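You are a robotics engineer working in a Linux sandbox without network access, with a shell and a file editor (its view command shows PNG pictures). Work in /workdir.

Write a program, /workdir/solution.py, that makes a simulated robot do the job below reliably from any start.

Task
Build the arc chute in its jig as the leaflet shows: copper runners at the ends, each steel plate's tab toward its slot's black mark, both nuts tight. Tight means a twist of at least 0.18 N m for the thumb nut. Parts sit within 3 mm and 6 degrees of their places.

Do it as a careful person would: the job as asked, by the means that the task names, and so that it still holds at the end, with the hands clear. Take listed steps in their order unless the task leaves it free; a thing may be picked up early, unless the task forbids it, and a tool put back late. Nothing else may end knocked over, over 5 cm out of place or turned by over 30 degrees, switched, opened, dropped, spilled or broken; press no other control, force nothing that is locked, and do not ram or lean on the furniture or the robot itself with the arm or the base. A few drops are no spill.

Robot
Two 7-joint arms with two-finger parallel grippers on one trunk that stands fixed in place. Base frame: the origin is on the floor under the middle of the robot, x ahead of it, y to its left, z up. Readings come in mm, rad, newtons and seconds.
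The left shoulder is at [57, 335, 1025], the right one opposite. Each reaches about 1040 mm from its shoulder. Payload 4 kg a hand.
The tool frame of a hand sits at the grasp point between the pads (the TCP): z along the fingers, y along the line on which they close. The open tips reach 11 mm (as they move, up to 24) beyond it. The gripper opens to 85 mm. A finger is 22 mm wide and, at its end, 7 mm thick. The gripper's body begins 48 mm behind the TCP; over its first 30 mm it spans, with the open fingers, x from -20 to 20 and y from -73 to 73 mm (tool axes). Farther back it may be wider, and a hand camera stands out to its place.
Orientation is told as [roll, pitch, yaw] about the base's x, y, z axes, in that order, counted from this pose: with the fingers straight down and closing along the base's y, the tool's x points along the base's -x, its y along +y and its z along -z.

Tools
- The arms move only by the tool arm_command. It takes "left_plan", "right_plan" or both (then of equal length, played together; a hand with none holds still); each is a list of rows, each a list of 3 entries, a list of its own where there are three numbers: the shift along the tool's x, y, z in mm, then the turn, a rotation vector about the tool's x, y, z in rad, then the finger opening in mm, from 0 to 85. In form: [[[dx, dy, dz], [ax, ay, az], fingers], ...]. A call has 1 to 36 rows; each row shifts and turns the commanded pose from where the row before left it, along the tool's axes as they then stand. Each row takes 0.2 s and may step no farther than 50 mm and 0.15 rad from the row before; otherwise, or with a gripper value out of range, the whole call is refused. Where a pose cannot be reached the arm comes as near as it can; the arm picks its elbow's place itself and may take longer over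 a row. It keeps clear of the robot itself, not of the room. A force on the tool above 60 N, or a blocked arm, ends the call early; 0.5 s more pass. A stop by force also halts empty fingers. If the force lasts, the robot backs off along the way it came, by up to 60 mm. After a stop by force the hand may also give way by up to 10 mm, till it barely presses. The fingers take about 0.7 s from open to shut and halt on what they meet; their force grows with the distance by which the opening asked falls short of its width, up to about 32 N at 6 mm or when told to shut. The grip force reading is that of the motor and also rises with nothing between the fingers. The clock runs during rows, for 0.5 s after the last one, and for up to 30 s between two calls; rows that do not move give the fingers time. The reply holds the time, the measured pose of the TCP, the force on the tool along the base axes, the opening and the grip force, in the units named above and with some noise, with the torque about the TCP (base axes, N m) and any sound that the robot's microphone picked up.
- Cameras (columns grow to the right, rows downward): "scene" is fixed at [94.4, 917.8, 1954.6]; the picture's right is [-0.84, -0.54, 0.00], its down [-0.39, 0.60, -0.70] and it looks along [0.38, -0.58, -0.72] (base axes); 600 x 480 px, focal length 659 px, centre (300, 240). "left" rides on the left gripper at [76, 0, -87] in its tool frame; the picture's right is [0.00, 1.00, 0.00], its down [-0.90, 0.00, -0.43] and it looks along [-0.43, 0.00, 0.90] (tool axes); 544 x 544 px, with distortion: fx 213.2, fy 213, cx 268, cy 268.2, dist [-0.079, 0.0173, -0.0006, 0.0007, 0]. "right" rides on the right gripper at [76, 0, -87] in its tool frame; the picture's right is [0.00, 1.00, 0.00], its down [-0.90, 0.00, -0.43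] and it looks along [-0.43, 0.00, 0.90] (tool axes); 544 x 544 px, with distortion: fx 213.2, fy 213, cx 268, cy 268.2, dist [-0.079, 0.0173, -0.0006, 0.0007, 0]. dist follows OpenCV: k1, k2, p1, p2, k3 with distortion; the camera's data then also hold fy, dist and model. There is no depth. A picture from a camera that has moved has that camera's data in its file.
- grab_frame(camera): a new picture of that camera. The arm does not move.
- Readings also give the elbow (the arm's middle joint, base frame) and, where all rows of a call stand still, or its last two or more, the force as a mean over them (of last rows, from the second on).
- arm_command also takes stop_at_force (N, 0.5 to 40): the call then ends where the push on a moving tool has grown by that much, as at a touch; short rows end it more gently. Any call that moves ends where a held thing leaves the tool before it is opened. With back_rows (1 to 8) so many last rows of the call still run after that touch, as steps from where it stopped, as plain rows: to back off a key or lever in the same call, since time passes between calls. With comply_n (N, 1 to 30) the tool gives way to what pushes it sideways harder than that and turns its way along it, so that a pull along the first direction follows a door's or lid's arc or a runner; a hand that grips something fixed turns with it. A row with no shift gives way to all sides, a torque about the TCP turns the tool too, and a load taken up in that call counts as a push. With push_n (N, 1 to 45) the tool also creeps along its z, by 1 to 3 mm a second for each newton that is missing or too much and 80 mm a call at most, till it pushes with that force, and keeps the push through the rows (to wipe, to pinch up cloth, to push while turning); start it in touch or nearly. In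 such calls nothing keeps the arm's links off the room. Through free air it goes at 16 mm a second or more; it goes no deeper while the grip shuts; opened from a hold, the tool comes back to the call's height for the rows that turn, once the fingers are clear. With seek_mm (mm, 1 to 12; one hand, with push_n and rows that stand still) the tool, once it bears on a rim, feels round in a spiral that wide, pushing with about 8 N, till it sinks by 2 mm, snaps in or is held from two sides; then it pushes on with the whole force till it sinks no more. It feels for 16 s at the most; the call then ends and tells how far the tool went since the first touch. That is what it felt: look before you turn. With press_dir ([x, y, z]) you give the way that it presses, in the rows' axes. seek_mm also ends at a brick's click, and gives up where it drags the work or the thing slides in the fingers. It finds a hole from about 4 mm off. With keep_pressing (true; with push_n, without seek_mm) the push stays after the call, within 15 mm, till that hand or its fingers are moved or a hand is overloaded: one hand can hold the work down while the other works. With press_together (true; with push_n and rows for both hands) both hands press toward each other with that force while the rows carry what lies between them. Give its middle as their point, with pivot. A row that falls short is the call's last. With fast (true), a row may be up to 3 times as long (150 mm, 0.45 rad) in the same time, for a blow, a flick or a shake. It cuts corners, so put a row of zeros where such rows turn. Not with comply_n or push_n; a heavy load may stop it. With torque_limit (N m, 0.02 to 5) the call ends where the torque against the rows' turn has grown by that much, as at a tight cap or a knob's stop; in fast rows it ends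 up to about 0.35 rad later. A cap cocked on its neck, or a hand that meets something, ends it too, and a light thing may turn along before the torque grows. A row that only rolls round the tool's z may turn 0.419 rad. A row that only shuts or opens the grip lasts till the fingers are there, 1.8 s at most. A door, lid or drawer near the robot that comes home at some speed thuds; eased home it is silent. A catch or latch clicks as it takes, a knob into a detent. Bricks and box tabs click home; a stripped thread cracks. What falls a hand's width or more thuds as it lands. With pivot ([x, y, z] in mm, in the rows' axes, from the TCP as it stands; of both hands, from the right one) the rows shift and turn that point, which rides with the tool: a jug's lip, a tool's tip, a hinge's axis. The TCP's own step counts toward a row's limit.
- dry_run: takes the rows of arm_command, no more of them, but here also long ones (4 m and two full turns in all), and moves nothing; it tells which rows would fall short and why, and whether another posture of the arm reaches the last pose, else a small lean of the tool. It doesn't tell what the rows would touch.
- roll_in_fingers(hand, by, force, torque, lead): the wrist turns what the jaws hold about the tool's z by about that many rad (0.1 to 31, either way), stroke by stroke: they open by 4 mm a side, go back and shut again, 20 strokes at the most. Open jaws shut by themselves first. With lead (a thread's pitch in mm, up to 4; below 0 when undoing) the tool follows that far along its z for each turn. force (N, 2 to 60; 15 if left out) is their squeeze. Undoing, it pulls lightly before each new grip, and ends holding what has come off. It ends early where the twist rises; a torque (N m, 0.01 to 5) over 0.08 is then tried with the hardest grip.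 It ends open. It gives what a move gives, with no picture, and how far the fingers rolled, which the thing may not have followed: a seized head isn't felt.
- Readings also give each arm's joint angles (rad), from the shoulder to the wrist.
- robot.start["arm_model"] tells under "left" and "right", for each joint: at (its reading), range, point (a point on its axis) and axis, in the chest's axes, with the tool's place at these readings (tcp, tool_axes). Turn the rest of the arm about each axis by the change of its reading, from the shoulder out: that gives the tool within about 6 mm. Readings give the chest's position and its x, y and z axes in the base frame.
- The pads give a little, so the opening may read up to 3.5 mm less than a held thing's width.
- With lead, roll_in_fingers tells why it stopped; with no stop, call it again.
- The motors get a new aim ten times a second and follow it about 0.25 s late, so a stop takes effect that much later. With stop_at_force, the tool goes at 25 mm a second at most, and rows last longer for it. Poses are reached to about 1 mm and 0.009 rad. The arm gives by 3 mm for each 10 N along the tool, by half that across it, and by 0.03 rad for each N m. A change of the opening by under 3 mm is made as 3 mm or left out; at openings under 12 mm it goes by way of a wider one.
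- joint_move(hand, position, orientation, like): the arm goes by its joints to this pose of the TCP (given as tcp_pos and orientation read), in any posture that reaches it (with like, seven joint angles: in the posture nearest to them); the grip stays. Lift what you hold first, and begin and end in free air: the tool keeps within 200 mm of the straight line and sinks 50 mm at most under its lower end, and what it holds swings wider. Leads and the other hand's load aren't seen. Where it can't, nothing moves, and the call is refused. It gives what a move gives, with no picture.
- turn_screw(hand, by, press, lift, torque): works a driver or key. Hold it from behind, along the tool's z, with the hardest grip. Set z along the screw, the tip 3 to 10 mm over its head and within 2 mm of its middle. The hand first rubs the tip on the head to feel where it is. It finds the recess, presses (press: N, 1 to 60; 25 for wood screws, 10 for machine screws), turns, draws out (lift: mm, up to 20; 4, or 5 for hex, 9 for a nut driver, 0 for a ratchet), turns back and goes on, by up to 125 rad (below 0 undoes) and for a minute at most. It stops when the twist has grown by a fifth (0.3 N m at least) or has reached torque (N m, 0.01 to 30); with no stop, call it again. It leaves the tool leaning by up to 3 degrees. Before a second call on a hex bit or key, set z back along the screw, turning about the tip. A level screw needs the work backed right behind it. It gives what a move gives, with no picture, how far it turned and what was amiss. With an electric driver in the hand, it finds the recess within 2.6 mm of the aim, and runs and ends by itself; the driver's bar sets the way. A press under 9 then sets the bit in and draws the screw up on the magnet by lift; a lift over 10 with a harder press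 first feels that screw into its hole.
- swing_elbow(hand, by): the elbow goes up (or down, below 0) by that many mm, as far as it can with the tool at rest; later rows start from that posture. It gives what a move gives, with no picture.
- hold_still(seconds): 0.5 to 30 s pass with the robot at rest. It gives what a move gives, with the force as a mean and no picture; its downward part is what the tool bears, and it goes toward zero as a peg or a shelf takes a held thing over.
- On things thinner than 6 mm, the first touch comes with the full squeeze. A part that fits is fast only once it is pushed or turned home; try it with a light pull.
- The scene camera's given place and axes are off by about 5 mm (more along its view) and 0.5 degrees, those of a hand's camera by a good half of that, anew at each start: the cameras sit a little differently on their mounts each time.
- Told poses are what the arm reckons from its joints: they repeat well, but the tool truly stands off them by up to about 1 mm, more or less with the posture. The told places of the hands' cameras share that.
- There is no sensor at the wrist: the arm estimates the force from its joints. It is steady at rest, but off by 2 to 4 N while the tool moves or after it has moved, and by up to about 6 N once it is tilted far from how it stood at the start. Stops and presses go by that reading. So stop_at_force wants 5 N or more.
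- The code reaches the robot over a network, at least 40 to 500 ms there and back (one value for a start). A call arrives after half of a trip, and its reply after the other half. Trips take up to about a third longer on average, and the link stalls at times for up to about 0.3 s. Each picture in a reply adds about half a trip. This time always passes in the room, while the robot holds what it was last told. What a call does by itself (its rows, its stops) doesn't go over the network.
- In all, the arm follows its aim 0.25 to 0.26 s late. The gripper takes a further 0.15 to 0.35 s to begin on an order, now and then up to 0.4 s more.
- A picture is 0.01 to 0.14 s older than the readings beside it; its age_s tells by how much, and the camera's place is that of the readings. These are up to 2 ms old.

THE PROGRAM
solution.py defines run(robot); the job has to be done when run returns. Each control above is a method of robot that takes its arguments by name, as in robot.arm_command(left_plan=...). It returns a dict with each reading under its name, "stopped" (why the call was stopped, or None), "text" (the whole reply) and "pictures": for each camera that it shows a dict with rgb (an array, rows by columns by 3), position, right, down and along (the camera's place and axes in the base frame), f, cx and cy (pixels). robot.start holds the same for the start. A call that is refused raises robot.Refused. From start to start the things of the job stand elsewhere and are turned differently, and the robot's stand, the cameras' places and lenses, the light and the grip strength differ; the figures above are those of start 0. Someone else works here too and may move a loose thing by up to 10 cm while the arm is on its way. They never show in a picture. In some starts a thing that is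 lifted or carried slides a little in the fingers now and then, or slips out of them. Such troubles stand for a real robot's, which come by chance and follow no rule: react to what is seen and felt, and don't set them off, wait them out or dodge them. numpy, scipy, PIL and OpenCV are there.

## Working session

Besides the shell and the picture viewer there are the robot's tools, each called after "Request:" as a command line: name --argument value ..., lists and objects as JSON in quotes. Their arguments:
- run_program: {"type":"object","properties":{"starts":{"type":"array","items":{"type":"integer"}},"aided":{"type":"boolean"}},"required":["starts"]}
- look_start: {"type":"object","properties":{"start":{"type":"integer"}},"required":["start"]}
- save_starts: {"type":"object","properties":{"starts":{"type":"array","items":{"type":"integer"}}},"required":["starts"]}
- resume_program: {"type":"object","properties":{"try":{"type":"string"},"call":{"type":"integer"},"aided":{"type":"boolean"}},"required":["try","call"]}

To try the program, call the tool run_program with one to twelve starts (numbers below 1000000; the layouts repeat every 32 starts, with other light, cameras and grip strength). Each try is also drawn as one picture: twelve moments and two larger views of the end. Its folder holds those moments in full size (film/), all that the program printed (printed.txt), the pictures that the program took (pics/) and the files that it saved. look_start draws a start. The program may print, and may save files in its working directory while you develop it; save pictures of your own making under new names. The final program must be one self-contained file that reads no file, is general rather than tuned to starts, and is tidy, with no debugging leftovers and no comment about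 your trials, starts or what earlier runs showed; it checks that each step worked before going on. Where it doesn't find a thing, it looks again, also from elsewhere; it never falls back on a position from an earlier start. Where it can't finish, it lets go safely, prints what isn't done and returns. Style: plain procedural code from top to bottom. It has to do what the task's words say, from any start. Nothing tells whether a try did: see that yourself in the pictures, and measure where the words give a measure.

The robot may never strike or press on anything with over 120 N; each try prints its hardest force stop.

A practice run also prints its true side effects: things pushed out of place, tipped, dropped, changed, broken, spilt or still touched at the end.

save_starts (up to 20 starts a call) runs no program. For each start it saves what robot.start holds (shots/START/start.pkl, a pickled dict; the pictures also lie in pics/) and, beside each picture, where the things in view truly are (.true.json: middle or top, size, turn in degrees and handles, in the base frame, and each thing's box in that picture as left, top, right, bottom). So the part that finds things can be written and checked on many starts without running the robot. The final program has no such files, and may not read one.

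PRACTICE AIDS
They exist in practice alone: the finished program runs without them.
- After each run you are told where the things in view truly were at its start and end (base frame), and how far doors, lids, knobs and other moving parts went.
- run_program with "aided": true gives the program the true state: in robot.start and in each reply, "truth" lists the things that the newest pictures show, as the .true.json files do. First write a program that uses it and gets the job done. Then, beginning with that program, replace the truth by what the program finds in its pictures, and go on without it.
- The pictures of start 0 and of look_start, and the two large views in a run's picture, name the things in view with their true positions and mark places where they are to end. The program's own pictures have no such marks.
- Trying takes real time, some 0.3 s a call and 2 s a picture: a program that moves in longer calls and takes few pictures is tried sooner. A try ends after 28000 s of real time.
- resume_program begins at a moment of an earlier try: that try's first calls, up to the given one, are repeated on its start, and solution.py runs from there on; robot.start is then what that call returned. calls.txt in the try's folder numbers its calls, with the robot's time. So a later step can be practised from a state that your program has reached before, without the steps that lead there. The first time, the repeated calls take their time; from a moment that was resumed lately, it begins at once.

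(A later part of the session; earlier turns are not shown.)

```bash
cd /workdir; cat src/a_base.py src/b_see.py src/c_find.py
```

```text
"""Builds the arc chute in its jig: runners, plates, hood, filter, grille and thumb nuts.

Lengths are in mm and angles in degrees unless a name says otherwise. A pose is a 4 x 4 matrix.
"""
import functools
import itertools

import cv2
import numpy as np
from numpy.linalg import inv, norm
from scipy.ndimage import distance_transform_edt, map_coordinates
from scipy.optimize import least_squares
from scipy.spatial.transform import Rotation

SIDE = {"left": 1, "right": -1}
OTHER = {"left": "right", "right": "left"}

BENCH = 740.0
# Heights over the bench.
HOUSING_TOP, SLOT_FLOOR, STUD_TIP, RACK_FLOOR = 53.0, 12.0, 127.0, 5.0
# Places along the housing and along a rack, from their middles.
STUD = 83.0
SLOTS = np.arange(-65.0, 66, 10)
RACK_SLOTS = np.arange(-66.0, 67, 22)
# Extents in a thing's own frame, whose origin is the middle of its underside.
SIZE = {"hood": (192, 56, 39), "filter": (192, 52, 8), "grille": (192, 56, 12), "nut": (27, 27, 16),
        "nut on rim": (16, 27, 27), "jig": (84, 260, 53), "rack": (59, 184, 83), "leaflet": (193, 420, 265)}
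LOOSE = ("hood", "filter", "grille", "nut", "leaflet")
CARRY = BENCH + STUD_TIP + 14  # nothing that travels comes lower than this
REACH = 718.0                  # from the shoulder to the wrist

POSTURE = [0.1, 0.4, 0, 1.4, 0, 0.9, 0]  # joint angles with the elbow up and room to turn either way
LOOKOUTS = ((510, 270), (620, 420), (640, 180), (470, 420))  # from where the left hand looks over the bench

reading = {}   # the robot's latest readings
aim = {}       # hand: its commanded pose
opening = {}   # hand: its commanded opening
holding = {}   # hand: whether it has shut on a part
mount = {}     # hand: its camera's pose in the tool frame
gains = {}     # hand: its camera's white balance
housing = {}   # hand: the housing's pose as that arm reckons it
things = {}    # kind: the poses of the things of that kind that lie on the bench
plates = []    # the plates that stand in a rack or in the housing, each as (pose, 1), a runner as (pose, 0)
stacked = []   # the parts that are seated on the studs, each as its pose and its extents
pinched = []   # where the fingers have gone for a fallen plate
surveyed = []  # the latest views over the whole bench


class Unfinished(Exception):
    """A step of the job could not be done."""


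class Lost(Exception):
    """The hand that is named no longer holds its part."""

    def __str__(self):
        return f"a part left the {self.args[0]} hand"


# ---------------------------------------------------------------- poses

def pose(x=0.0, y=0.0, z=0.0, yaw=0.0, pitch=0.0, roll=0.0):
    result = np.eye(4)
    result[:3, :3] = Rotation.from_euler("ZYX", [yaw, pitch, roll], degrees=True).as_matrix()
    result[:3, 3] = x, y, z
    return result


def placed(frame, points):
    return np.asarray(points, float) @ frame[:3, :3].T + frame[:3, 3]


def heading(frame):
    return np.degrees(np.arctan2(frame[1, 0], frame[0, 0]))


def wrapped(angle, period=360):
    return (angle + period / 2) % period - period / 2


def leaning(x, y, z, azimuth, lean):
    """A tool pose with the camera toward azimuth and the fingers leaning that way."""
    return pose(x, y, z, azimuth, -lean, 180)


def raised(frame, height):
    return pose(z=height) @ frame


def between(start, end, share):
    turn = Rotation.from_matrix(start[:3, :3].T @ end[:3, :3]).as_rotvec()
    result = start + share * (end - start)
    result[:3, :3] = start[:3, :3] @ Rotation.from_rotvec(share * turn).as_matrix()
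    return result


def tool(hand):
    roll, pitch, yaw = np.degrees(reading[hand + "_orientation"])
    return pose(*reading[hand + "_tcp_pos"], yaw, pitch, roll) @ pose(pitch=180)


def tip_reach(width):
    """How far the finger tips stand beyond the TCP at this opening."""
    return 24 - 13 * (57.15 - np.sqrt(57.15 ** 2 - (width / 2 - 4.9) ** 2)) / 14.1


# ---------------------------------------------------------------- pictures

def as_view(hand, picture):
    """A white-balanced picture together with the pose and the opening of its hand."""
    rgb = picture["rgb"].astype(np.float32)
    if hand not in mount:
        told = np.eye(4)
        told[:3] = np.column_stack([picture[key] for key in ("right", "down", "along", "position")])
        mount[hand] = inv(tool(hand)) @ told
        red, green, blue = np.moveaxis(rgb, 2, 0)
        bench = (red < 0.78 * green) & (abs(blue - green) < 0.2 * green) & (green > 50)
        gains[hand] = np.float32([95, 150, 150]) / np.median(rgb[bench], axis=0)
    return dict(picture, rgb=rgb * gains[hand], hand=hand, tool=tool(hand), width=reading[hand + "_width"])


def look(robot, hand):
    return as_view(hand, robot.grab_frame(camera=hand)["pictures"][hand])


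def eye(view):
    return view["tool"] @ mount[view["hand"]]


def pixels(view, points):
    """Where points that are given in the camera's frame lie in the picture."""
    depth = np.maximum(points[..., 2], 1.0)
    x, y = np.clip(points[..., 0] / depth, -3, 3), np.clip(points[..., 1] / depth, -3, 3)
    k1, k2, p1, p2, k3 = view["dist"]
    r = x * x + y * y
    bulge = 1 + r * (k1 + r * (k2 + r * k3))
    return np.stack([view["cx"] + view["f"] * (x * bulge + 2 * p1 * x * y + p2 * (r + 2 * x * x)),
                     view["cy"] + view["fy"] * (y * bulge + 2 * p2 * x * y + p1 * (r + 2 * y * y))], axis=-1)


def sampled(image, at):
    flat = at.reshape(-1, 2)[:, ::-1].T
    layers = [map_coordinates(image[..., k], flat, order=1, mode="nearest") for k in range(image.shape[2])]
    return np.stack(layers, axis=-1).reshape(*at.shape[:-1], -1)


def colour_at(view, points):
    return sampled(view["rgb"], pixels(view, placed(inv(eye(view)), points)))


def in_sight(view, points):
    """Which points (camera frame) lie in the picture and are not hidden by the hand's own gripper."""
    at = pixels(view, points)
    framed = np.all((at > 3) & (at < np.array(view["rgb"].shape[1::-1]) - 4), axis=-1)
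    camera = mount[view["hand"]]
    ray = points @ camera[:3, :3].T
    share = (11 - camera[0, 3]) / np.minimum(ray[..., 0], -1e-6)
    aside = abs(camera[1, 3] + share * ray[..., 1])
    ahead = camera[2, 3] + share * ray[..., 2] - tip_reach(view["width"])
    half = view["width"] / 2
    finger = (aside > 0.72 * half - 1) & (ahead < np.where(aside < half + 15, 3, -36))
    return framed & ~((share < 1.001) & (finger | (ahead < -70)))


def kinds(rgb):
    """Sorts colours into those of the things on the bench."""
    green = rgb[..., 1] + 1
    warm, cool = rgb[..., 0] / green, rgb[..., 2] / green
    grey = (warm > 0.82) & (warm < 1.22) & (cool > 0.76) & (cool < 1.2)
    brass = (warm > 0.85) & (warm < 1.55) & (cool < 0.7)
    return {"bench": (warm > 0.4) & (warm < 0.78) & (cool > 0.84) & (cool < 1.16) & (green > 45),
            "hood": (warm > 1.85) & (cool > 0.72), "filter": brass, "nut": brass, "grille": grey & (green < 100),
            "rack": (cool > 1.3) & (warm < 0.85), "leaflet": grey & (green > 135),
            "jig": (warm > 0.9) & (warm < 2.1) & (cool < 0.95)}


# ---------------------------------------------------------------- fitting outlines

def outline(lines, tint=None, step=3.0):
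    """Points along the edges of a model, with their directions.

    With a tint, the side to the left of each line, as the camera sees it, has more of that colour.
    """
    points, directions = [], []
    for line in lines:
        for start, end in zip(np.asarray(line, float), np.asarray(line, float)[1:]):
            count = max(1, round(norm(end - start) / step))
            points += [start + (end - start) * (k + 0.5) / count for k in range(count)]
            directions += [(end - start) / norm(end - start)] * count
    return np.array(points), np.array(directions), tint


def ring(x, y, z, radius, sense=1):
    return [(x + radius * np.cos(a), y + radius * np.sin(a), z) for a in np.linspace(0, 2 * np.pi * sense, 17)]


def rectangle(half_x, half_y, z):
    return [(half_x * i, half_y * j, z) for i, j in ((1, -1), (1, 1), (-1, 1), (-1, -1), (1, -1))]


def edge_steps(view, frame, edges, offsets):
    """How sharply the colour steps across each edge point, at these offsets in pixels."""
    points, directions, tint = edges
    at = pixels(view, placed(frame, points))
    along = pixels(view, placed(frame, points + directions)) - at
    across = along[:, ::-1] * [1, -1] / norm(along, axis=1, keepdims=True)
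    probes = at[:, None] + offsets[:, None] * across[:, None]
    step = sampled(view["rgb"], probes + across[:, None]) - sampled(view["rgb"], probes - across[:, None])
    return at, across, norm(step, axis=2) if tint is None else step @ np.array(tint) / norm(tint)


def fit(sights, start, spread, reaches, masked=True):
    """Adjusts parameters until the model's edges lie on those of the pictures.

    sights(parameters) lists (view, the model's pose in that camera's frame, edges). The parameters
    stay near start, by spread. Returns them with the share of the edges that were found.
    """
    start = values = np.array(start, float)
    share = 0.0
    for reach in reaches:
        offsets = np.arange(-reach, reach + 0.1, 0.25)
        hits, wanted = [], 0
        for view, frame, edges in sights(values):
            at, across, steps = edge_steps(view, frame, edges, offsets)
            best = np.argmax(steps * (1 - 0.4 * (offsets / reach) ** 2), axis=1)
            near = np.clip(best[:, None] + np.arange(-5, 6), 0, len(offsets) - 1)
            crest = np.take_along_axis(steps, near, axis=1)
            peak = crest.max(axis=1)
            crest = np.maximum(crest - 0.7 * peak[:, None], 0) + 1e-9
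            found = at + across * ((crest * offsets[near]).sum(axis=1) / crest.sum(axis=1))[:, None]
            seen = in_sight(view, placed(frame, edges[0])) | (not masked)
            inside = (best > 0) & (best < len(offsets) - 1)
            hits.append((found, across, seen * inside * np.clip((peak - 6) / 25, 0, 1)))
            wanted += seen.sum()

        def misses(trial):
            return np.concatenate([((pixels(view, placed(frame, edges[0])) - found) * across).sum(axis=1)
                                   for (view, frame, edges), (found, across, _) in zip(sights(trial), hits)])

        trust = np.concatenate([hit[2] for hit in hits])
        for tolerance in (reach, reach / 3, 0.5):
            weight = trust / (1 + (misses(values) / tolerance) ** 2)
            values = least_squares(lambda trial: np.r_[misses(trial) * weight, (trial - start) / spread],
                                   values, method="lm", max_nfev=3 * len(values) + 3).x
        share = np.sum((trust > 0.2) & (abs(misses(values)) < 1)) / max(wanted, 1)
    return values, share


# ---------------------------------------------------------------- finding things

LIGHT, DARK, RED, YELLOW, BLUE = (1, 1, 1), (-1, -1, -1), (2, -1, -1), (1, 0.4, -0.8), (-1, -1, 1)
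CELL = 2.5
GRID = np.stack(np.meshgrid(np.arange(400, 1200, CELL), np.arange(-800, 800, CELL), indexing="ij"), axis=-1)
HOUSING = outline([rectangle(28, 96, HOUSING_TOP), [(18, -69.5, HOUSING_TOP), (-18, -69.5, HOUSING_TOP)],
                   [(-18, 69.5, HOUSING_TOP), (18, 69.5, HOUSING_TOP)]], LIGHT, step=2.0)


def edges_of(kind):
    length, width, height = SIZE[kind]
    if kind == "nut":
        return [outline([ring(0, 0, height, 13.3)], YELLOW), outline([ring(0, 0, height, 2.8, -1)], YELLOW)]
    if kind == "nut on rim":
        return [outline([rectangle(7, 13.3, 14)], YELLOW)]
    rim, holes = {"hood": (RED, LIGHT), "filter": (YELLOW, LIGHT), "grille": (DARK, LIGHT)}[kind]
    return [outline([rectangle(length / 2, width / 2, height)], rim),
            outline([ring(x, 0, height, 3.6, -1) for x in (STUD, -STUD)], holes)]


def pad_edges(width):
    """The light strips on the finger pads' sides, in the tool frame."""
    lines = []
    for side in (1, -1):
        inner, outer, tip = side * (width / 2 + 1.75), side * (width / 2 + 7), tip_reach(width)
        lines += [[(11, inner, tip - 7), (11, inner, tip - 34)][::side],
                  [(11, outer, tip - 34), (11, outer, tip - 14)][::side],
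                  [(11, inner + side, tip - 37.2), (11, outer - side, tip - 37.2)][::side]]
    return outline(lines, LIGHT, step=1.0)


def calibrate(views, jig):
    """Finds how a camera sits on its hand from the finger pads and the housing; returns the housing's pose."""
    hand = views[0]["hand"]
    told = mount[hand]
    pads = [pad_edges(view["width"]) for view in views]

    def sights(values):
        camera, frame = inv(told @ pose(*values[:6])), jig @ pose(*values[6:8], 0, values[8])
        return ([(view, camera @ inv(view["tool"]) @ frame, HOUSING) for view in views]
                + [(view, camera, edges) for view, edges in zip(views, pads)])

    values, share = fit(sights, np.zeros(9), [4, 4, 4, 0.4, 0.4, 0.4, 20, 20, 5], (12, 8, 5, 3, 2), masked=False)
    LOG("calibrate", hand, values, share)  #dev
    if share < 0.6:
        raise Unfinished(f"the {hand} camera could not make out the housing")
    mount[hand] = told @ pose(*values[:6])
    return jig @ pose(*values[6:8], 0, values[8])


def from_above(views, height):
    """Maps of the bench at this height, one for each kind of colour, each cell from the nearest camera."""
    points = np.dstack([GRID, np.full(GRID.shape[:2], BENCH + height)])
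    rgb, nearest = np.zeros(points.shape, np.float32), np.full(GRID.shape[:2], np.inf)
    for view in views:
        local = placed(inv(eye(view)), points)
        better = in_sight(view, local) & (norm(local, axis=2) < nearest)
        rgb[better], nearest[better] = sampled(view["rgb"], pixels(view, local[better])), norm(local[better], axis=1)
    return {kind: cells & (nearest < np.inf) for kind, cells in kinds(rgb).items()} | {"seen": nearest < np.inf}


def patterns(kind, x, y):
    """Where, in a thing's own frame, its colour should show and where the bench should."""
    if kind == "nut":
        return np.hypot(x, y) < 11, abs(np.hypot(x, y) - 25) < 5
    if kind == "leaflet":
        x = x + SIZE[kind][0] / 2
        return (abs(y) < 208) & (x > 0) & (x < 25), (abs(y) < 245) & (x < 12) & (x > -20) & ((x < 0) | (abs(y) > 215))
    beyond = np.maximum(abs(x) - SIZE[kind][0] / 2, abs(y) - SIZE[kind][1] / 2)
    solid = (beyond > -7) | (abs(x) > 72) | (kind != "hood")
    return (beyond < 0) & solid, (beyond > 3) & (beyond < 22)


def find(views, kind, count=1, level=0):
    """Rough poses of the best matches for a kind of thing, on the bench or at a level over the housing."""
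    maps = from_above(views, level + {"jig": 20, "rack": RACK_FLOOR, "leaflet": 0}.get(kind, 0.8 * SIZE[kind][2]))
    own = maps[kind].astype(np.float32)
    bare = maps["bench"] + np.float32(0.4) * ~maps["seen"] - own * (kind == "nut")
    if level:
        bare = 1 - own
    half = int(np.hypot(*SIZE[kind][:2]) / 2 / CELL) + 16
    x, y = np.mgrid[-half:half + 1, -half:half + 1] * CELL
    best, turn = np.zeros(own.shape), np.zeros(own.shape)
    for yaw in {"nut": [0], "leaflet": range(-45, 46, 3)}.get(kind, range(-90, 90, 3)):
        cos, sin = np.cos(np.radians(yaw)), np.sin(np.radians(yaw))
        inner, outer = patterns(kind, x * cos + y * sin, y * cos - x * sin)
        score = cv2.filter2D(own, -1, inner / inner.sum()) * cv2.filter2D(bare, -1, outer / outer.sum())
        turn[score > best], best = yaw, np.maximum(best, score)
    if level:
        best *= np.all(abs(GRID - housing["left"][:2, 3]) < [32, 96], axis=2)
    found = []
    while len(found) < count and best.max() > 0.42:
        cell = np.unravel_index(best.argmax(), best.shape)
        found.append(pose(*GRID[cell], BENCH + level, turn[cell]))
        LOG("find", kind, found[-1], best.max())  #dev
        best *= norm(GRID - GRID[cell], axis=2) > max(SIZE[kind]) * 0.8
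    return found


def rack_edges(side):
    """A rack's front edge and the foot of its outer end, which the plates leave in view."""
    x, y = SIZE["rack"][0] / 2, SIZE["rack"][1] / 2
    front, end = [(-x, y, RACK_FLOOR), (-x, -y, RACK_FLOOR)], [(x * side, y * side, 0), (-x * side, y * side, 0)]
    return [outline([front, end], BLUE)]


def refine(view, edges, rough, reaches=(14, 8, 4, 2)):
    """The exact pose of a thing that lies level near a rough pose, or None if it isn't there."""
    camera = inv(eye(view))
    values, share = fit(lambda v: [(view, camera @ rough @ pose(v[0], v[1], 0, v[2]), part) for part in edges],
                        np.zeros(3), [20, 20, 5], reaches)
    LOG("refine", values, share)  #dev
    return rough @ pose(values[0], values[1], 0, values[2]) if share > 0.5 else None


def measure_held(view, hand, held, edges, give):
    """A held part's pose in the tool frame, for it may have slid between the pads.

    give tells how far it may have shifted and turned, in the order of a pose's six numbers.
    """
    camera = inv(eye(view)) @ housing[view["hand"]] @ inv(housing[hand]) @ tool(hand) @ held
    pad = pose(*placed(inv(held), (0, 0, 13)))

    def slid(values):
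        return pad @ pose(*values) @ inv(pad)

    def contrast(values):
        frame = camera @ slid(values)
        steps = [edge_steps(view, frame, part, np.array([-0.7, 0.7]))[2].max(axis=1) for part in edges]
        return sum(np.sqrt(np.clip(step, 0, 40)).mean() for step in steps) - 0.01 * norm(values)

    ranges = [np.arange(-count, count + 1) * 1.5 for count in (2.6 * np.array(give)).astype(int)]
    start = max(itertools.product(*ranges), key=contrast)
    values, share = fit(lambda trial: [(view, camera @ slid(trial), part) for part in edges],
                        start, give, (4, 2.5, 1.5))
    LOG("measure", start, contrast(start), values, share, tool(hand) @ held @ slid(values))  #dev
    return held @ slid(values) if share > 0.5 else held


def plate_outline(tab):
    """The outline of a splitter plate, whose tab is at +x, or of a runner (tab 0) in its own x-z plane."""
    top = [(22, 62), (20, 62), (20, 78), (6, 78), (6, 62)] if tab else [(22, 62), (7, 62), (7, 78), (-7, 78), (-7, 62)]
    foot = [(-12.5, 0), (5, 35), (12.5, 0)] if tab else []
    return [(x, 0, z) for x, z in [(-22, 62), (-22, 0), *foot, (22, 0), *top, (-22, 62)]]


def top_lines(view, slot, tab, offsets):
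    """How plainly the bright upper edges of a plate with its tab to this side show, at offsets across its slot."""
    lines = [(-5, 5, 78), (10, 19, 62), (-19, -10, 62)] if tab == 0 else [(8 * tab, 18 * tab, 78), (0, -19 * tab, 62)]
    strengths = []
    for start, end, height in lines:
        x, y, aside = np.meshgrid(np.linspace(start, end, 6), np.asarray(offsets) * height / 78, [-3, 0, 3])
        light = colour_at(view, placed(slot, np.stack([x, y + aside, np.full(x.shape, height)], -1))).max(axis=-1)
        strengths.append(np.median(light[..., 1] - np.maximum(light[..., 0], light[..., 2]), axis=1))
    return np.min(strengths, axis=0)


def read_rack(view, rack):
    """Lists the plates in a rack, each as its pose and 1, a runner as its pose and 0."""
    found, offsets = [], np.arange(-3.5, 3.6, 0.5)
    for place in RACK_SLOTS:
        slot = rack @ pose(0, place, RACK_FLOOR)
        strength, tab = max((top_lines(view, slot, tab, offsets).max(), tab) for tab in (-1, 0, 1))
        LOG("rack", place, [top_lines(view, slot, tab, offsets).max() for tab in (-1, 0, 1)])  #dev
        if strength > 20:
            found.append((slot @ pose(yaw=180 * (tab < 0)), abs(tab)))
    return found


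def read_marks(view, jig):
    """For each slot the side of its black mark (1 away from the robot); 0 for the runners' end slots."""
    x, y = np.meshgrid([-25.5, 25.5], SLOTS[1:-1])
    near, far = colour_at(view, placed(jig, np.dstack([x, y, np.full(x.shape, HOUSING_TOP)]))).sum(axis=2).T
    LOG("marks", near / far)  #dev
    if np.any(np.minimum(near, far) > 0.75 * np.maximum(near, far)):
        raise Unfinished("the slots' marks could not be read")
    return [0, *np.sign(near - far).astype(int), 0]
```

```bash
cd /workdir; cat src/d_move.py src/e_plates.py
```

```text
# ---------------------------------------------------------------- moving

def move(robot, hand, *targets, width=None, step=35.0, rest=0, **guard):
    """Sets the fingers, then takes the hand through these poses. Tells whether it got there without a stop."""
    still = [[0, 0, 0], [0, 0, 0]]
    rows, last = [still] * (width is not None), aim[hand]
    if width is not None:
        opening[hand], holding[hand] = width, False
    for target in targets:
        start = last
        turn = Rotation.from_matrix(start[:3, :3].T @ target[:3, :3]).magnitude()
        count = int(max(norm(target[:3, 3] - start[:3, 3]) / step, turn / 0.14)) + 1
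        for k in range(1, count + 1):
            change = inv(last) @ between(start, target, k / count)
            rows.append([change[:3, 3].tolist(), Rotation.from_matrix(change[:3, :3]).as_rotvec().tolist()])
            last = last @ change
    rows = [[*row, float(opening[hand])] for row in rows + [still] * rest]
    for first in range(0, len(rows), 36):
        reading.update(robot.arm_command(**{hand + "_plan": rows[first:first + 36]}, **guard))
        if reading["stopped"]:
            break
    # The rows are relative, so the tally of the commanded pose is drawn toward the measured one.
    aim[hand] = between(last, tool(hand), 1.0 if reading["stopped"] or "push_n" in guard else 0.6)
    return not reading["stopped"]


def grip(robot, hand, width):
    move(robot, hand, width=width)


def seize(robot, hand, width=0):
    grip(robot, hand, width)
    holding[hand] = True


def check_hold():
    stop = reading["stopped"] or ""
    for hand in SIDE:
        empty = reading[hand + "_width"] < opening[hand] + 0.9 or "left the tool" in stop and f"{hand} hand" in stop
        if holding[hand] and empty:
            raise Lost(hand)


def reach_for(robot, hand, *targets, **options):
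    """A move through free air, with the part still in the fingers if there is one. Returns how far it fell short."""
    for way in (targets, targets[-1:]):
        free = move(robot, hand, *way, **options)
        check_hold()
        if not free:
            raise Unfinished(f"the {hand} arm was stopped on its way: {reading['stopped']}")
        short = norm(tool(hand)[:3, 3] - targets[-1][:3, 3])
        if short < 1.5:
            break
    return short


def stretch(hand, target):
    """The way from the shoulder to the wrist for this pose of the tool."""
    return placed(target, (0, 0, -310)) - reading["chest position"] - np.array([57, 335 * SIDE[hand], 0])


def attitude(hand, target):
    """Azimuth and lean of a tool pose, the azimuth counted the way round that this wrist can turn."""
    middle = -45 * SIDE[hand]
    return np.array([middle + wrapped(heading(target) - middle), np.degrees(np.arcsin(target[2, 0]))])


def reachable(hand, target):
    arm = stretch(hand, target)
    twist = attitude(hand, target)[0] - np.degrees(np.arctan2(arm[1], arm[0]))
    return 300 < norm(arm) < REACH and abs(twist) < 155


def drawn_in(hand, target):
    """This pose, shifted level toward the shoulder as far as the reach demands."""
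    arm = stretch(hand, target)
    spare = min(np.sqrt(REACH ** 2 - arm[2] ** 2) / norm(arm[:2]) - 1, 0)
    return pose(*spare * arm[:2]) @ target


def lookout(hand, x, y):
    return leaning(x, y * SIDE[hand], BENCH + 340, 0, 25)


def unwind(robot, hand, x, y):
    """Takes an arm by its joints to a lookout and into its best posture, from which it drifts as it works."""
    target = lookout(hand, x, y)
    move(robot, hand, drawn_in(hand, raised(aim[hand], max(target[2, 3] - aim[hand][2, 3], 0))))
    reading.update(robot.joint_move(hand=hand, position=target[:3, 3].tolist(),
                                    orientation=[0, np.radians(25), np.pi], like=POSTURE))
    aim[hand] = tool(hand)


def route(hand, target, height, lane):
    """Poses that lead up to this height, across no farther out than the lane, and down to the target."""
    start, end = (raised(frame, max(height - frame[2, 3], 0)) for frame in (aim[hand], target))
    ends = [np.r_[min(frame[0, 3], lane), frame[1:3, 3], attitude(hand, frame)] for frame in (start, end)]
    count = int(max(abs(ends[1] - ends[0]) / [140, 140, 140, 30, 30])) + 1
    across = [drawn_in(hand, leaning(*values)) for values in np.linspace(*ends, count + 1)]
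    far = norm(target[:2, 3] - start[:2, 3]) > 30 or count > 1
    return [start, *(across if far else []), end, target]


def travel(robot, hand, target, height=CARRY + 25, lane=740.0, **options):
    """Follows the route to a target; an arm that falls short goes again from its best posture."""
    for _ in range(2):
        if reach_for(robot, hand, *route(hand, target, height, lane), **options) < 8:
            return
        LOG("NOTE short", target, reading[hand + "_joint angles"], [v for k, v in reading.items() if "reach" in k][-1:])  #dev
        unwind(robot, hand, *LOOKOUTS[0])
        height = max(height, CARRY + 100)
    raise Unfinished(f"the {hand} arm could not reach a place")


def park(robot, hand, x=470, y=450):
    """Takes the empty hand up and out of the way."""
    travel(robot, hand, lookout(hand, x, y), width=85)
    if np.abs(np.array(reading[hand + "_joint angles"]) - POSTURE).max() > 0.8:
        unwind(robot, hand, x, y)


def survey(robot, wanted, attempt=0):
    """Looks over the bench with both hands, on each attempt from elsewhere, and notes where these things lie."""
    for hand in SIDE:
        park(robot, hand, *LOOKOUTS[attempt % len(LOOKOUTS)])
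    surveyed[:] = [look(robot, hand) for hand in SIDE]
    for kind in wanted:
        things[kind] = find(surveyed, kind, 2 if kind in ("rack", "nut") else 1)


def touching(spot, azimuth, lean, width):
    """The tool pose that sets the lowest edge of the finger tips on a spot."""
    return leaning(*spot, azimuth, lean) @ pose(11 * np.sign(lean), 0, -tip_reach(width))


def press(robot, hand, spot, azimuth, lean, width, above=22):
    """Presses down on a spot with the finger tips. Returns how far over the spot they met something."""
    touch = touching(spot, azimuth, lean, width)
    travel(robot, hand, raised(touch, above), touch[2, 3] + 35, width=width)
    for force in (8, 12, 20):
        move(robot, hand, raised(touch, -7), step=3, stop_at_force=force)
        height = tool(hand)[2, 3] - touch[2, 3]
        LOG("pressed", spot, True, height)  #dev
        if height < 2.5:
            break
    reach_for(robot, hand, raised(touch, above + 23))
    return height


# ---------------------------------------------------------------- keeping clear

@functools.cache
def hand_points(width):
    """Points on the outside of a hand, in the tool frame: fingers, knuckles, body and camera."""
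    tip, half = tip_reach(width), width / 2
    blocks = [((-11, 11), (half, half + 7), (tip - 5, tip)), ((-11, 11), (half, half + 13.5), (tip - 32, tip - 6)),
              ((-14, 14), (half, half + 22), (tip - 44, tip - 36)), ((-14, 14), (half, half + 31), (-48, tip - 45)),
              ((-20, 20), (0, max(half + 31, 62)), (-85, -52)), ((-58, 42), (0, 40), (-125, -85)),
              ((-42, 42), (0, 42), (-240, -125)), ((63, 100), (0, 25), (-165, -85))]
    faces = []
    for spans in blocks:
        step = 6 if spans[2][1] > -80 else 14
        axes = [np.linspace(low, high, int((high - low) / step) + 2) for low, high in spans]
        grid = np.stack(np.meshgrid(*axes, indexing="ij"), axis=-1)
        faces += [grid[0], grid[-1], grid[:, -1], grid[:, :, -1]]
    points = np.unique(np.vstack([face.reshape(-1, 3) for face in faces]), axis=0)
    return np.vstack([points, points * [1, -1, 1]])


def hull(kind):
    """Points on the outside of a part, in its own frame."""
    return np.array(list(itertools.product(np.linspace(-0.5, 0.5, 17), (-0.5, 0, 0.5), (0, 1)))) * SIZE[kind]


def boxes_of(kind, frame):
    """Boxes that hold a thing, each as the pose of its underside's middle and its extents."""
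    length, width, height = SIZE[kind]
    if kind == "leaflet":
        return [(frame, (length, width, 10)),
                (frame @ pose(-length / 2 - 6, pitch=27) @ pose(20), (40, width + 12, height + 50))]
    if kind == "rack":
        return [(frame, (length, width, RACK_FLOOR + 1)), (frame, (52, 146, 24))]
    if kind == "jig":
        return [(frame, (56, 192, HOUSING_TOP)), *((frame @ pose(0, y), (6, 6, STUD_TIP)) for y in (STUD, -STUD)),
                *((frame @ pose(0, y), (76, 32, 25)) for y in (92, -92)), (frame, (length, width, SLOT_FLOOR))]
    return [(frame, SIZE[kind])]


def obstacles(ignoring=None):
    """Boxes round all that is known to stand on the bench, each as the pose of its middle and its half extents."""
    boxes = [box for kind in things for frame in things[kind] if frame is not ignoring for box in boxes_of(kind, frame)]
    boxes += stacked
    for plate, tab in plates:
        boxes += [(plate, (44, 2, 62)), (plate @ pose(13 * tab), (14, 2, 78))]
    return [(frame @ pose(z=size[2] / 2), np.array(size) / 2) for frame, size in boxes]


def clearance(points, boxes):
    """The least distance from these points to the boxes, up to 15; negative inside one."""
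    least, low, high = 15.0, points.min(axis=0), points.max(axis=0)
    for frame, half in boxes:
        span = abs(frame[:3, :3]) @ half + max(least, 0)
        if np.all((low < frame[:3, 3] + span) & (high > frame[:3, 3] - span)):
            beyond = abs((points[points[:, 2] < frame[2, 3] + span[2]] - frame[:3, 3]) @ frame[:3, :3]) - half
            least = np.min(norm(np.maximum(beyond, 0), axis=1) + np.minimum(beyond.max(axis=1), 0), initial=least)
    return least


def bare_bench(points):
    """How much bare bench the survey shows round each of these places."""
    room = distance_transform_edt(from_above(surveyed, 0)["bench"]) * CELL
    cells = ((points[..., :2] - GRID[0, 0]) / CELL).reshape(-1, 2).T
    return map_coordinates(room, cells, order=0).reshape(points.shape[:-1])


def barest_place(hand):
    """The place near the hand with the most bare bench round it."""
    places = np.array([(x, y * SIDE[hand], BENCH) for x in range(550, 670, 10) for y in range(-80, 560, 10)])
    return places[np.argmax(np.minimum(bare_bench(places), 100) - 0.03 * norm(places - aim[hand][:3, 3], axis=1))]


def turning_spot(hand, holds):
    """A bare place beside the jig where the hand has room for these poses, which are counted from that place."""
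    side, boxes = SIDE[hand], obstacles()
    wish = placed(housing[hand], (-110, 190 * side, 0))
    places = np.array([(x, y, BENCH) for x in range(520, 680, 10) for y in range(-600, 601, 10)])
    swept = np.vstack([placed(hold, hand_points(6)) for hold in holds])
    for place in sorted(places[bare_bench(places) > 34], key=lambda place: norm(place - wish)):
        if (side * place[1] > side * wish[1] - 150
                and all(reachable(hand, pose(*place) @ raised(hold, 60)) for hold in holds)
                and clearance(swept + place, boxes) > 12):
            return pose(*place)
    raise Unfinished("there is no free place on the bench for turning a part")


def put_down(robot, hand):
    """Lowers whatever the hand holds on to the bare bench and lets go of it."""
    azimuth, lean = attitude(hand, aim[hand])
    spot = leaning(*barest_place(hand), azimuth, lean) @ pose(z=-13)
    travel(robot, hand, raised(spot, 100), CARRY + 90)
    move(robot, hand, raised(spot, 8), step=4, stop_at_force=8)
    grip(robot, hand, min(reading[hand + "_width"] + 20, 85))
    reach_for(robot, hand, raised(aim[hand], 70), step=15)


def rake(robot, body, ignoring=None):
    """Pushes a thing that the fingers cannot get round toward the bare bench. Tells whether there was a way.

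    body holds points on the thing's outside.
    """
    middle, sides, yaw = cv2.minAreaRect(np.float32(body[:, :2]))
    own = [(pose(*middle, BENCH, yaw), np.array([*np.array(sides) / 2, body[:, 2].max() - BENCH]))]
    body = np.maximum(body, [-np.inf, -np.inf, BENCH + 3])
    boxes, shares, fingers = obstacles(ignoring), np.linspace(0, 1, 9), hand_points(10)
    pushes = [(placed(pose(*middle, BENCH, yaw + 90 * side), (sides[side % 2] / 2, 0, 0)),
               placed(pose(yaw=yaw + 90 * side + slant), (-length, 0, 0)))
              for side in range(4) for slant in (0, 18, -18, 35, -35) for length in (60, 100)]
    ends = np.array([body + shift for _, shift in pushes])
    merit = np.minimum(bare_bench(ends), 30).mean(axis=1) - 0.1 * abs(ends[..., 0].mean(axis=1) - 610)
    for edge, shift in (pushes[k] for k in np.argsort(-merit)):
        room = min(clearance(body + share * shift, boxes) for share in shares)
        if room < min(clearance(body, boxes), 3) - 2 or not 550 < middle[0] + shift[0] < max(middle[0], 720):
            continue
        for lean, gap, azimuth, hand in itertools.product((20, 30, 40), (18, 30), range(-180, 180, 30), SIDE):
            start = touching(edge - gap * shift / norm(shift), azimuth, lean, 10)
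            end = touching(edge + shift, azimuth, lean, 10)
            sweep = [between(start, end, share) for share in shares]
            way = [raised(start, 100), raised(start, 45), *sweep, raised(end, 60)]
            if (all(reachable(hand, frame) and clearance(placed(frame, fingers), boxes) > 3 for frame in way)
                    and clearance(placed(start, fingers), own) > 4):
                LOG("NOTE rake", edge, shift, hand, azimuth, lean, gap)  #dev
                park(robot, OTHER[hand])
                travel(robot, hand, way[1], width=10)
                move(robot, hand, raised(start, -4), step=3, stop_at_force=8)
                move(robot, hand, end @ inv(start) @ aim[hand], step=4, push_n=5, press_dir=(-start[2, :3]).tolist())
                reach_for(robot, hand, pose(*-0.1 * shift) @ way[-1], step=15)
                return True
    return False


# ---------------------------------------------------------------- runners and plates

LANE, LOW = -70.0, 62.0  # plates travel this far in front of the housing's middle, their feet this high


def pinch(plate, tab, azimuth, lean):
    """The tool pose that holds a plate by its tab, or a runner by the shoulder that stays clear of the stud."""
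    return leaning(*placed(plate, (11, 0, 69) if tab else (-12, 0, 57)), azimuth, lean) @ pose(z=-13)


def squared(held, axis, middle):
    """A plate's pose in the tool frame once the pads have drawn this axis and this point of it between them."""
    turn = Rotation.align_vectors([[0, np.sign(held[1, axis]), 0]], [held[:3, axis]])[0]
    result = pose(0, 0, 0, *turn.as_euler("ZYX", degrees=True)) @ held
    result[:3, 3] += placed(held, middle) * [1, 0, 1] - placed(result, middle)
    return result


def watch(robot, hand):
    """Sets a hand where its camera looks along the lane."""
    side = SIDE[hand]
    spot = housing[hand] @ leaning(LANE, 170 * side, 130, -90 * side, 57)
    if norm(aim[hand] - spot) > 5:
        travel(robot, hand, spot, width=85)


def carry_plate(robot, hand, held, target):
    """Takes the held plate low along the lane in front of the jig and the racks to a pose."""
    travel(robot, hand, target @ inv(held), BENCH + LOW + inv(held)[2, 3], housing[hand][0, 3] + LANE - 10)


def take_plate(robot, hand, plate, tab):
    """Draws a standing plate from its slot and returns its pose in the tool frame."""
    hold = pinch(plate, tab, wrapped(heading(plate), 180), 30)
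    travel(robot, hand, raised(hold, 34), width=14)
    # Only the tips fit between the plates until the fingers are nearly shut.
    move(robot, hand, raised(hold, 19), step=5, stop_at_force=8)
    if not move(robot, hand, hold, width=6, step=5, stop_at_force=12) and tool(hand)[2, 3] > hold[2, 3] + 5:
        raise Lost(hand)
    seize(robot, hand)
    held = squared(inv(tool(hand)) @ plate, 1, (0, 0, 65))
    reach_for(robot, hand, raised(aim[hand], 30), step=10)
    return held


def turn_plate(robot, hand, held):
    """Stands the held plate on the bench and grips it from the other side, so that it can be turned round."""
    azimuth = -90 * SIDE[hand]
    spot = turning_spot(hand, [pinch(pose(yaw=yaw), 1, azimuth, lean) for yaw in (90, -90) for lean in (30, -30)])
    plate = spot @ pose(yaw=azimuth + 180 * (held[0, 0] < 0))
    carry_plate(robot, hand, held, raised(plate, 18))
    move(robot, hand, raised(plate, -3) @ inv(held), step=2, stop_at_force=6)
    LOG("stand", (tool(hand) @ held)[:3, 3] - plate[:3, 3])  #dev
    check_hold()
    grip(robot, hand, 6)
    reach_for(robot, hand, *(pinch(plate, 1, azimuth, lean) for lean in np.linspace(30, -30, 10)))
    seize(robot, hand)
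    return squared(inv(tool(hand)) @ plate, 1, (0, 0, 65))


def seat_of(hand, place, mark):
    return housing[hand] @ pose(0, place, SLOT_FLOOR, 180 * (mark < 0))


def insert_plate(robot, hand, held, place, mark):
    """Lowers the held plate into a slot and lets it slide home."""
    seat, lines = seat_of(hand, place, mark), plate_outline(mark)
    edges = outline([lines[:-5], lines[-2:]] if mark else [lines[:6]], step=2.0)
    for miss in (0, 0.8, -0.8, 0, 1.6, -1.6):
        carry_plate(robot, hand, held, housing[hand] @ pose(LANE, 0, LOW, 180 * (mark < 0)))
        held = measure_held(look(robot, OTHER[hand]), hand, held, [edges], (4, 0.05, 3, 0.05, 4, 0.05))
        over = pose(0, miss, LOW - SLOT_FLOOR) @ seat
        if reach_for(robot, hand, pose(LANE) @ over @ inv(held), over @ inv(held), step=25) > 3:
            unwind(robot, hand, *LOOKOUTS[0])
            continue
        move(robot, hand, raised(over, SLOT_FLOOR + 17 - LOW) @ inv(held), step=3, stop_at_force=8)
        check_hold()
        plate = inv(seat) @ tool(hand) @ held
        if plate[2, 3] < 27 and norm(plate[:2, 3]) < 4:
            return
    raise Unfinished("a plate would not enter its slot")


def seated(robot, hand, place, mark):
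    """Presses where the plate's tab belongs, and tells whether it is there at the right height."""
    spot = placed(seat_of(hand, place, mark), (13, 0, 78) if mark else (-3, -1.5 * np.sign(place), 78))
    azimuth, lean = (0, 30) if attitude(hand, aim[hand])[1] > 0 else (180, -30)
    return -4.5 < press(robot, hand, spot, azimuth, lean, 1) < 3
```

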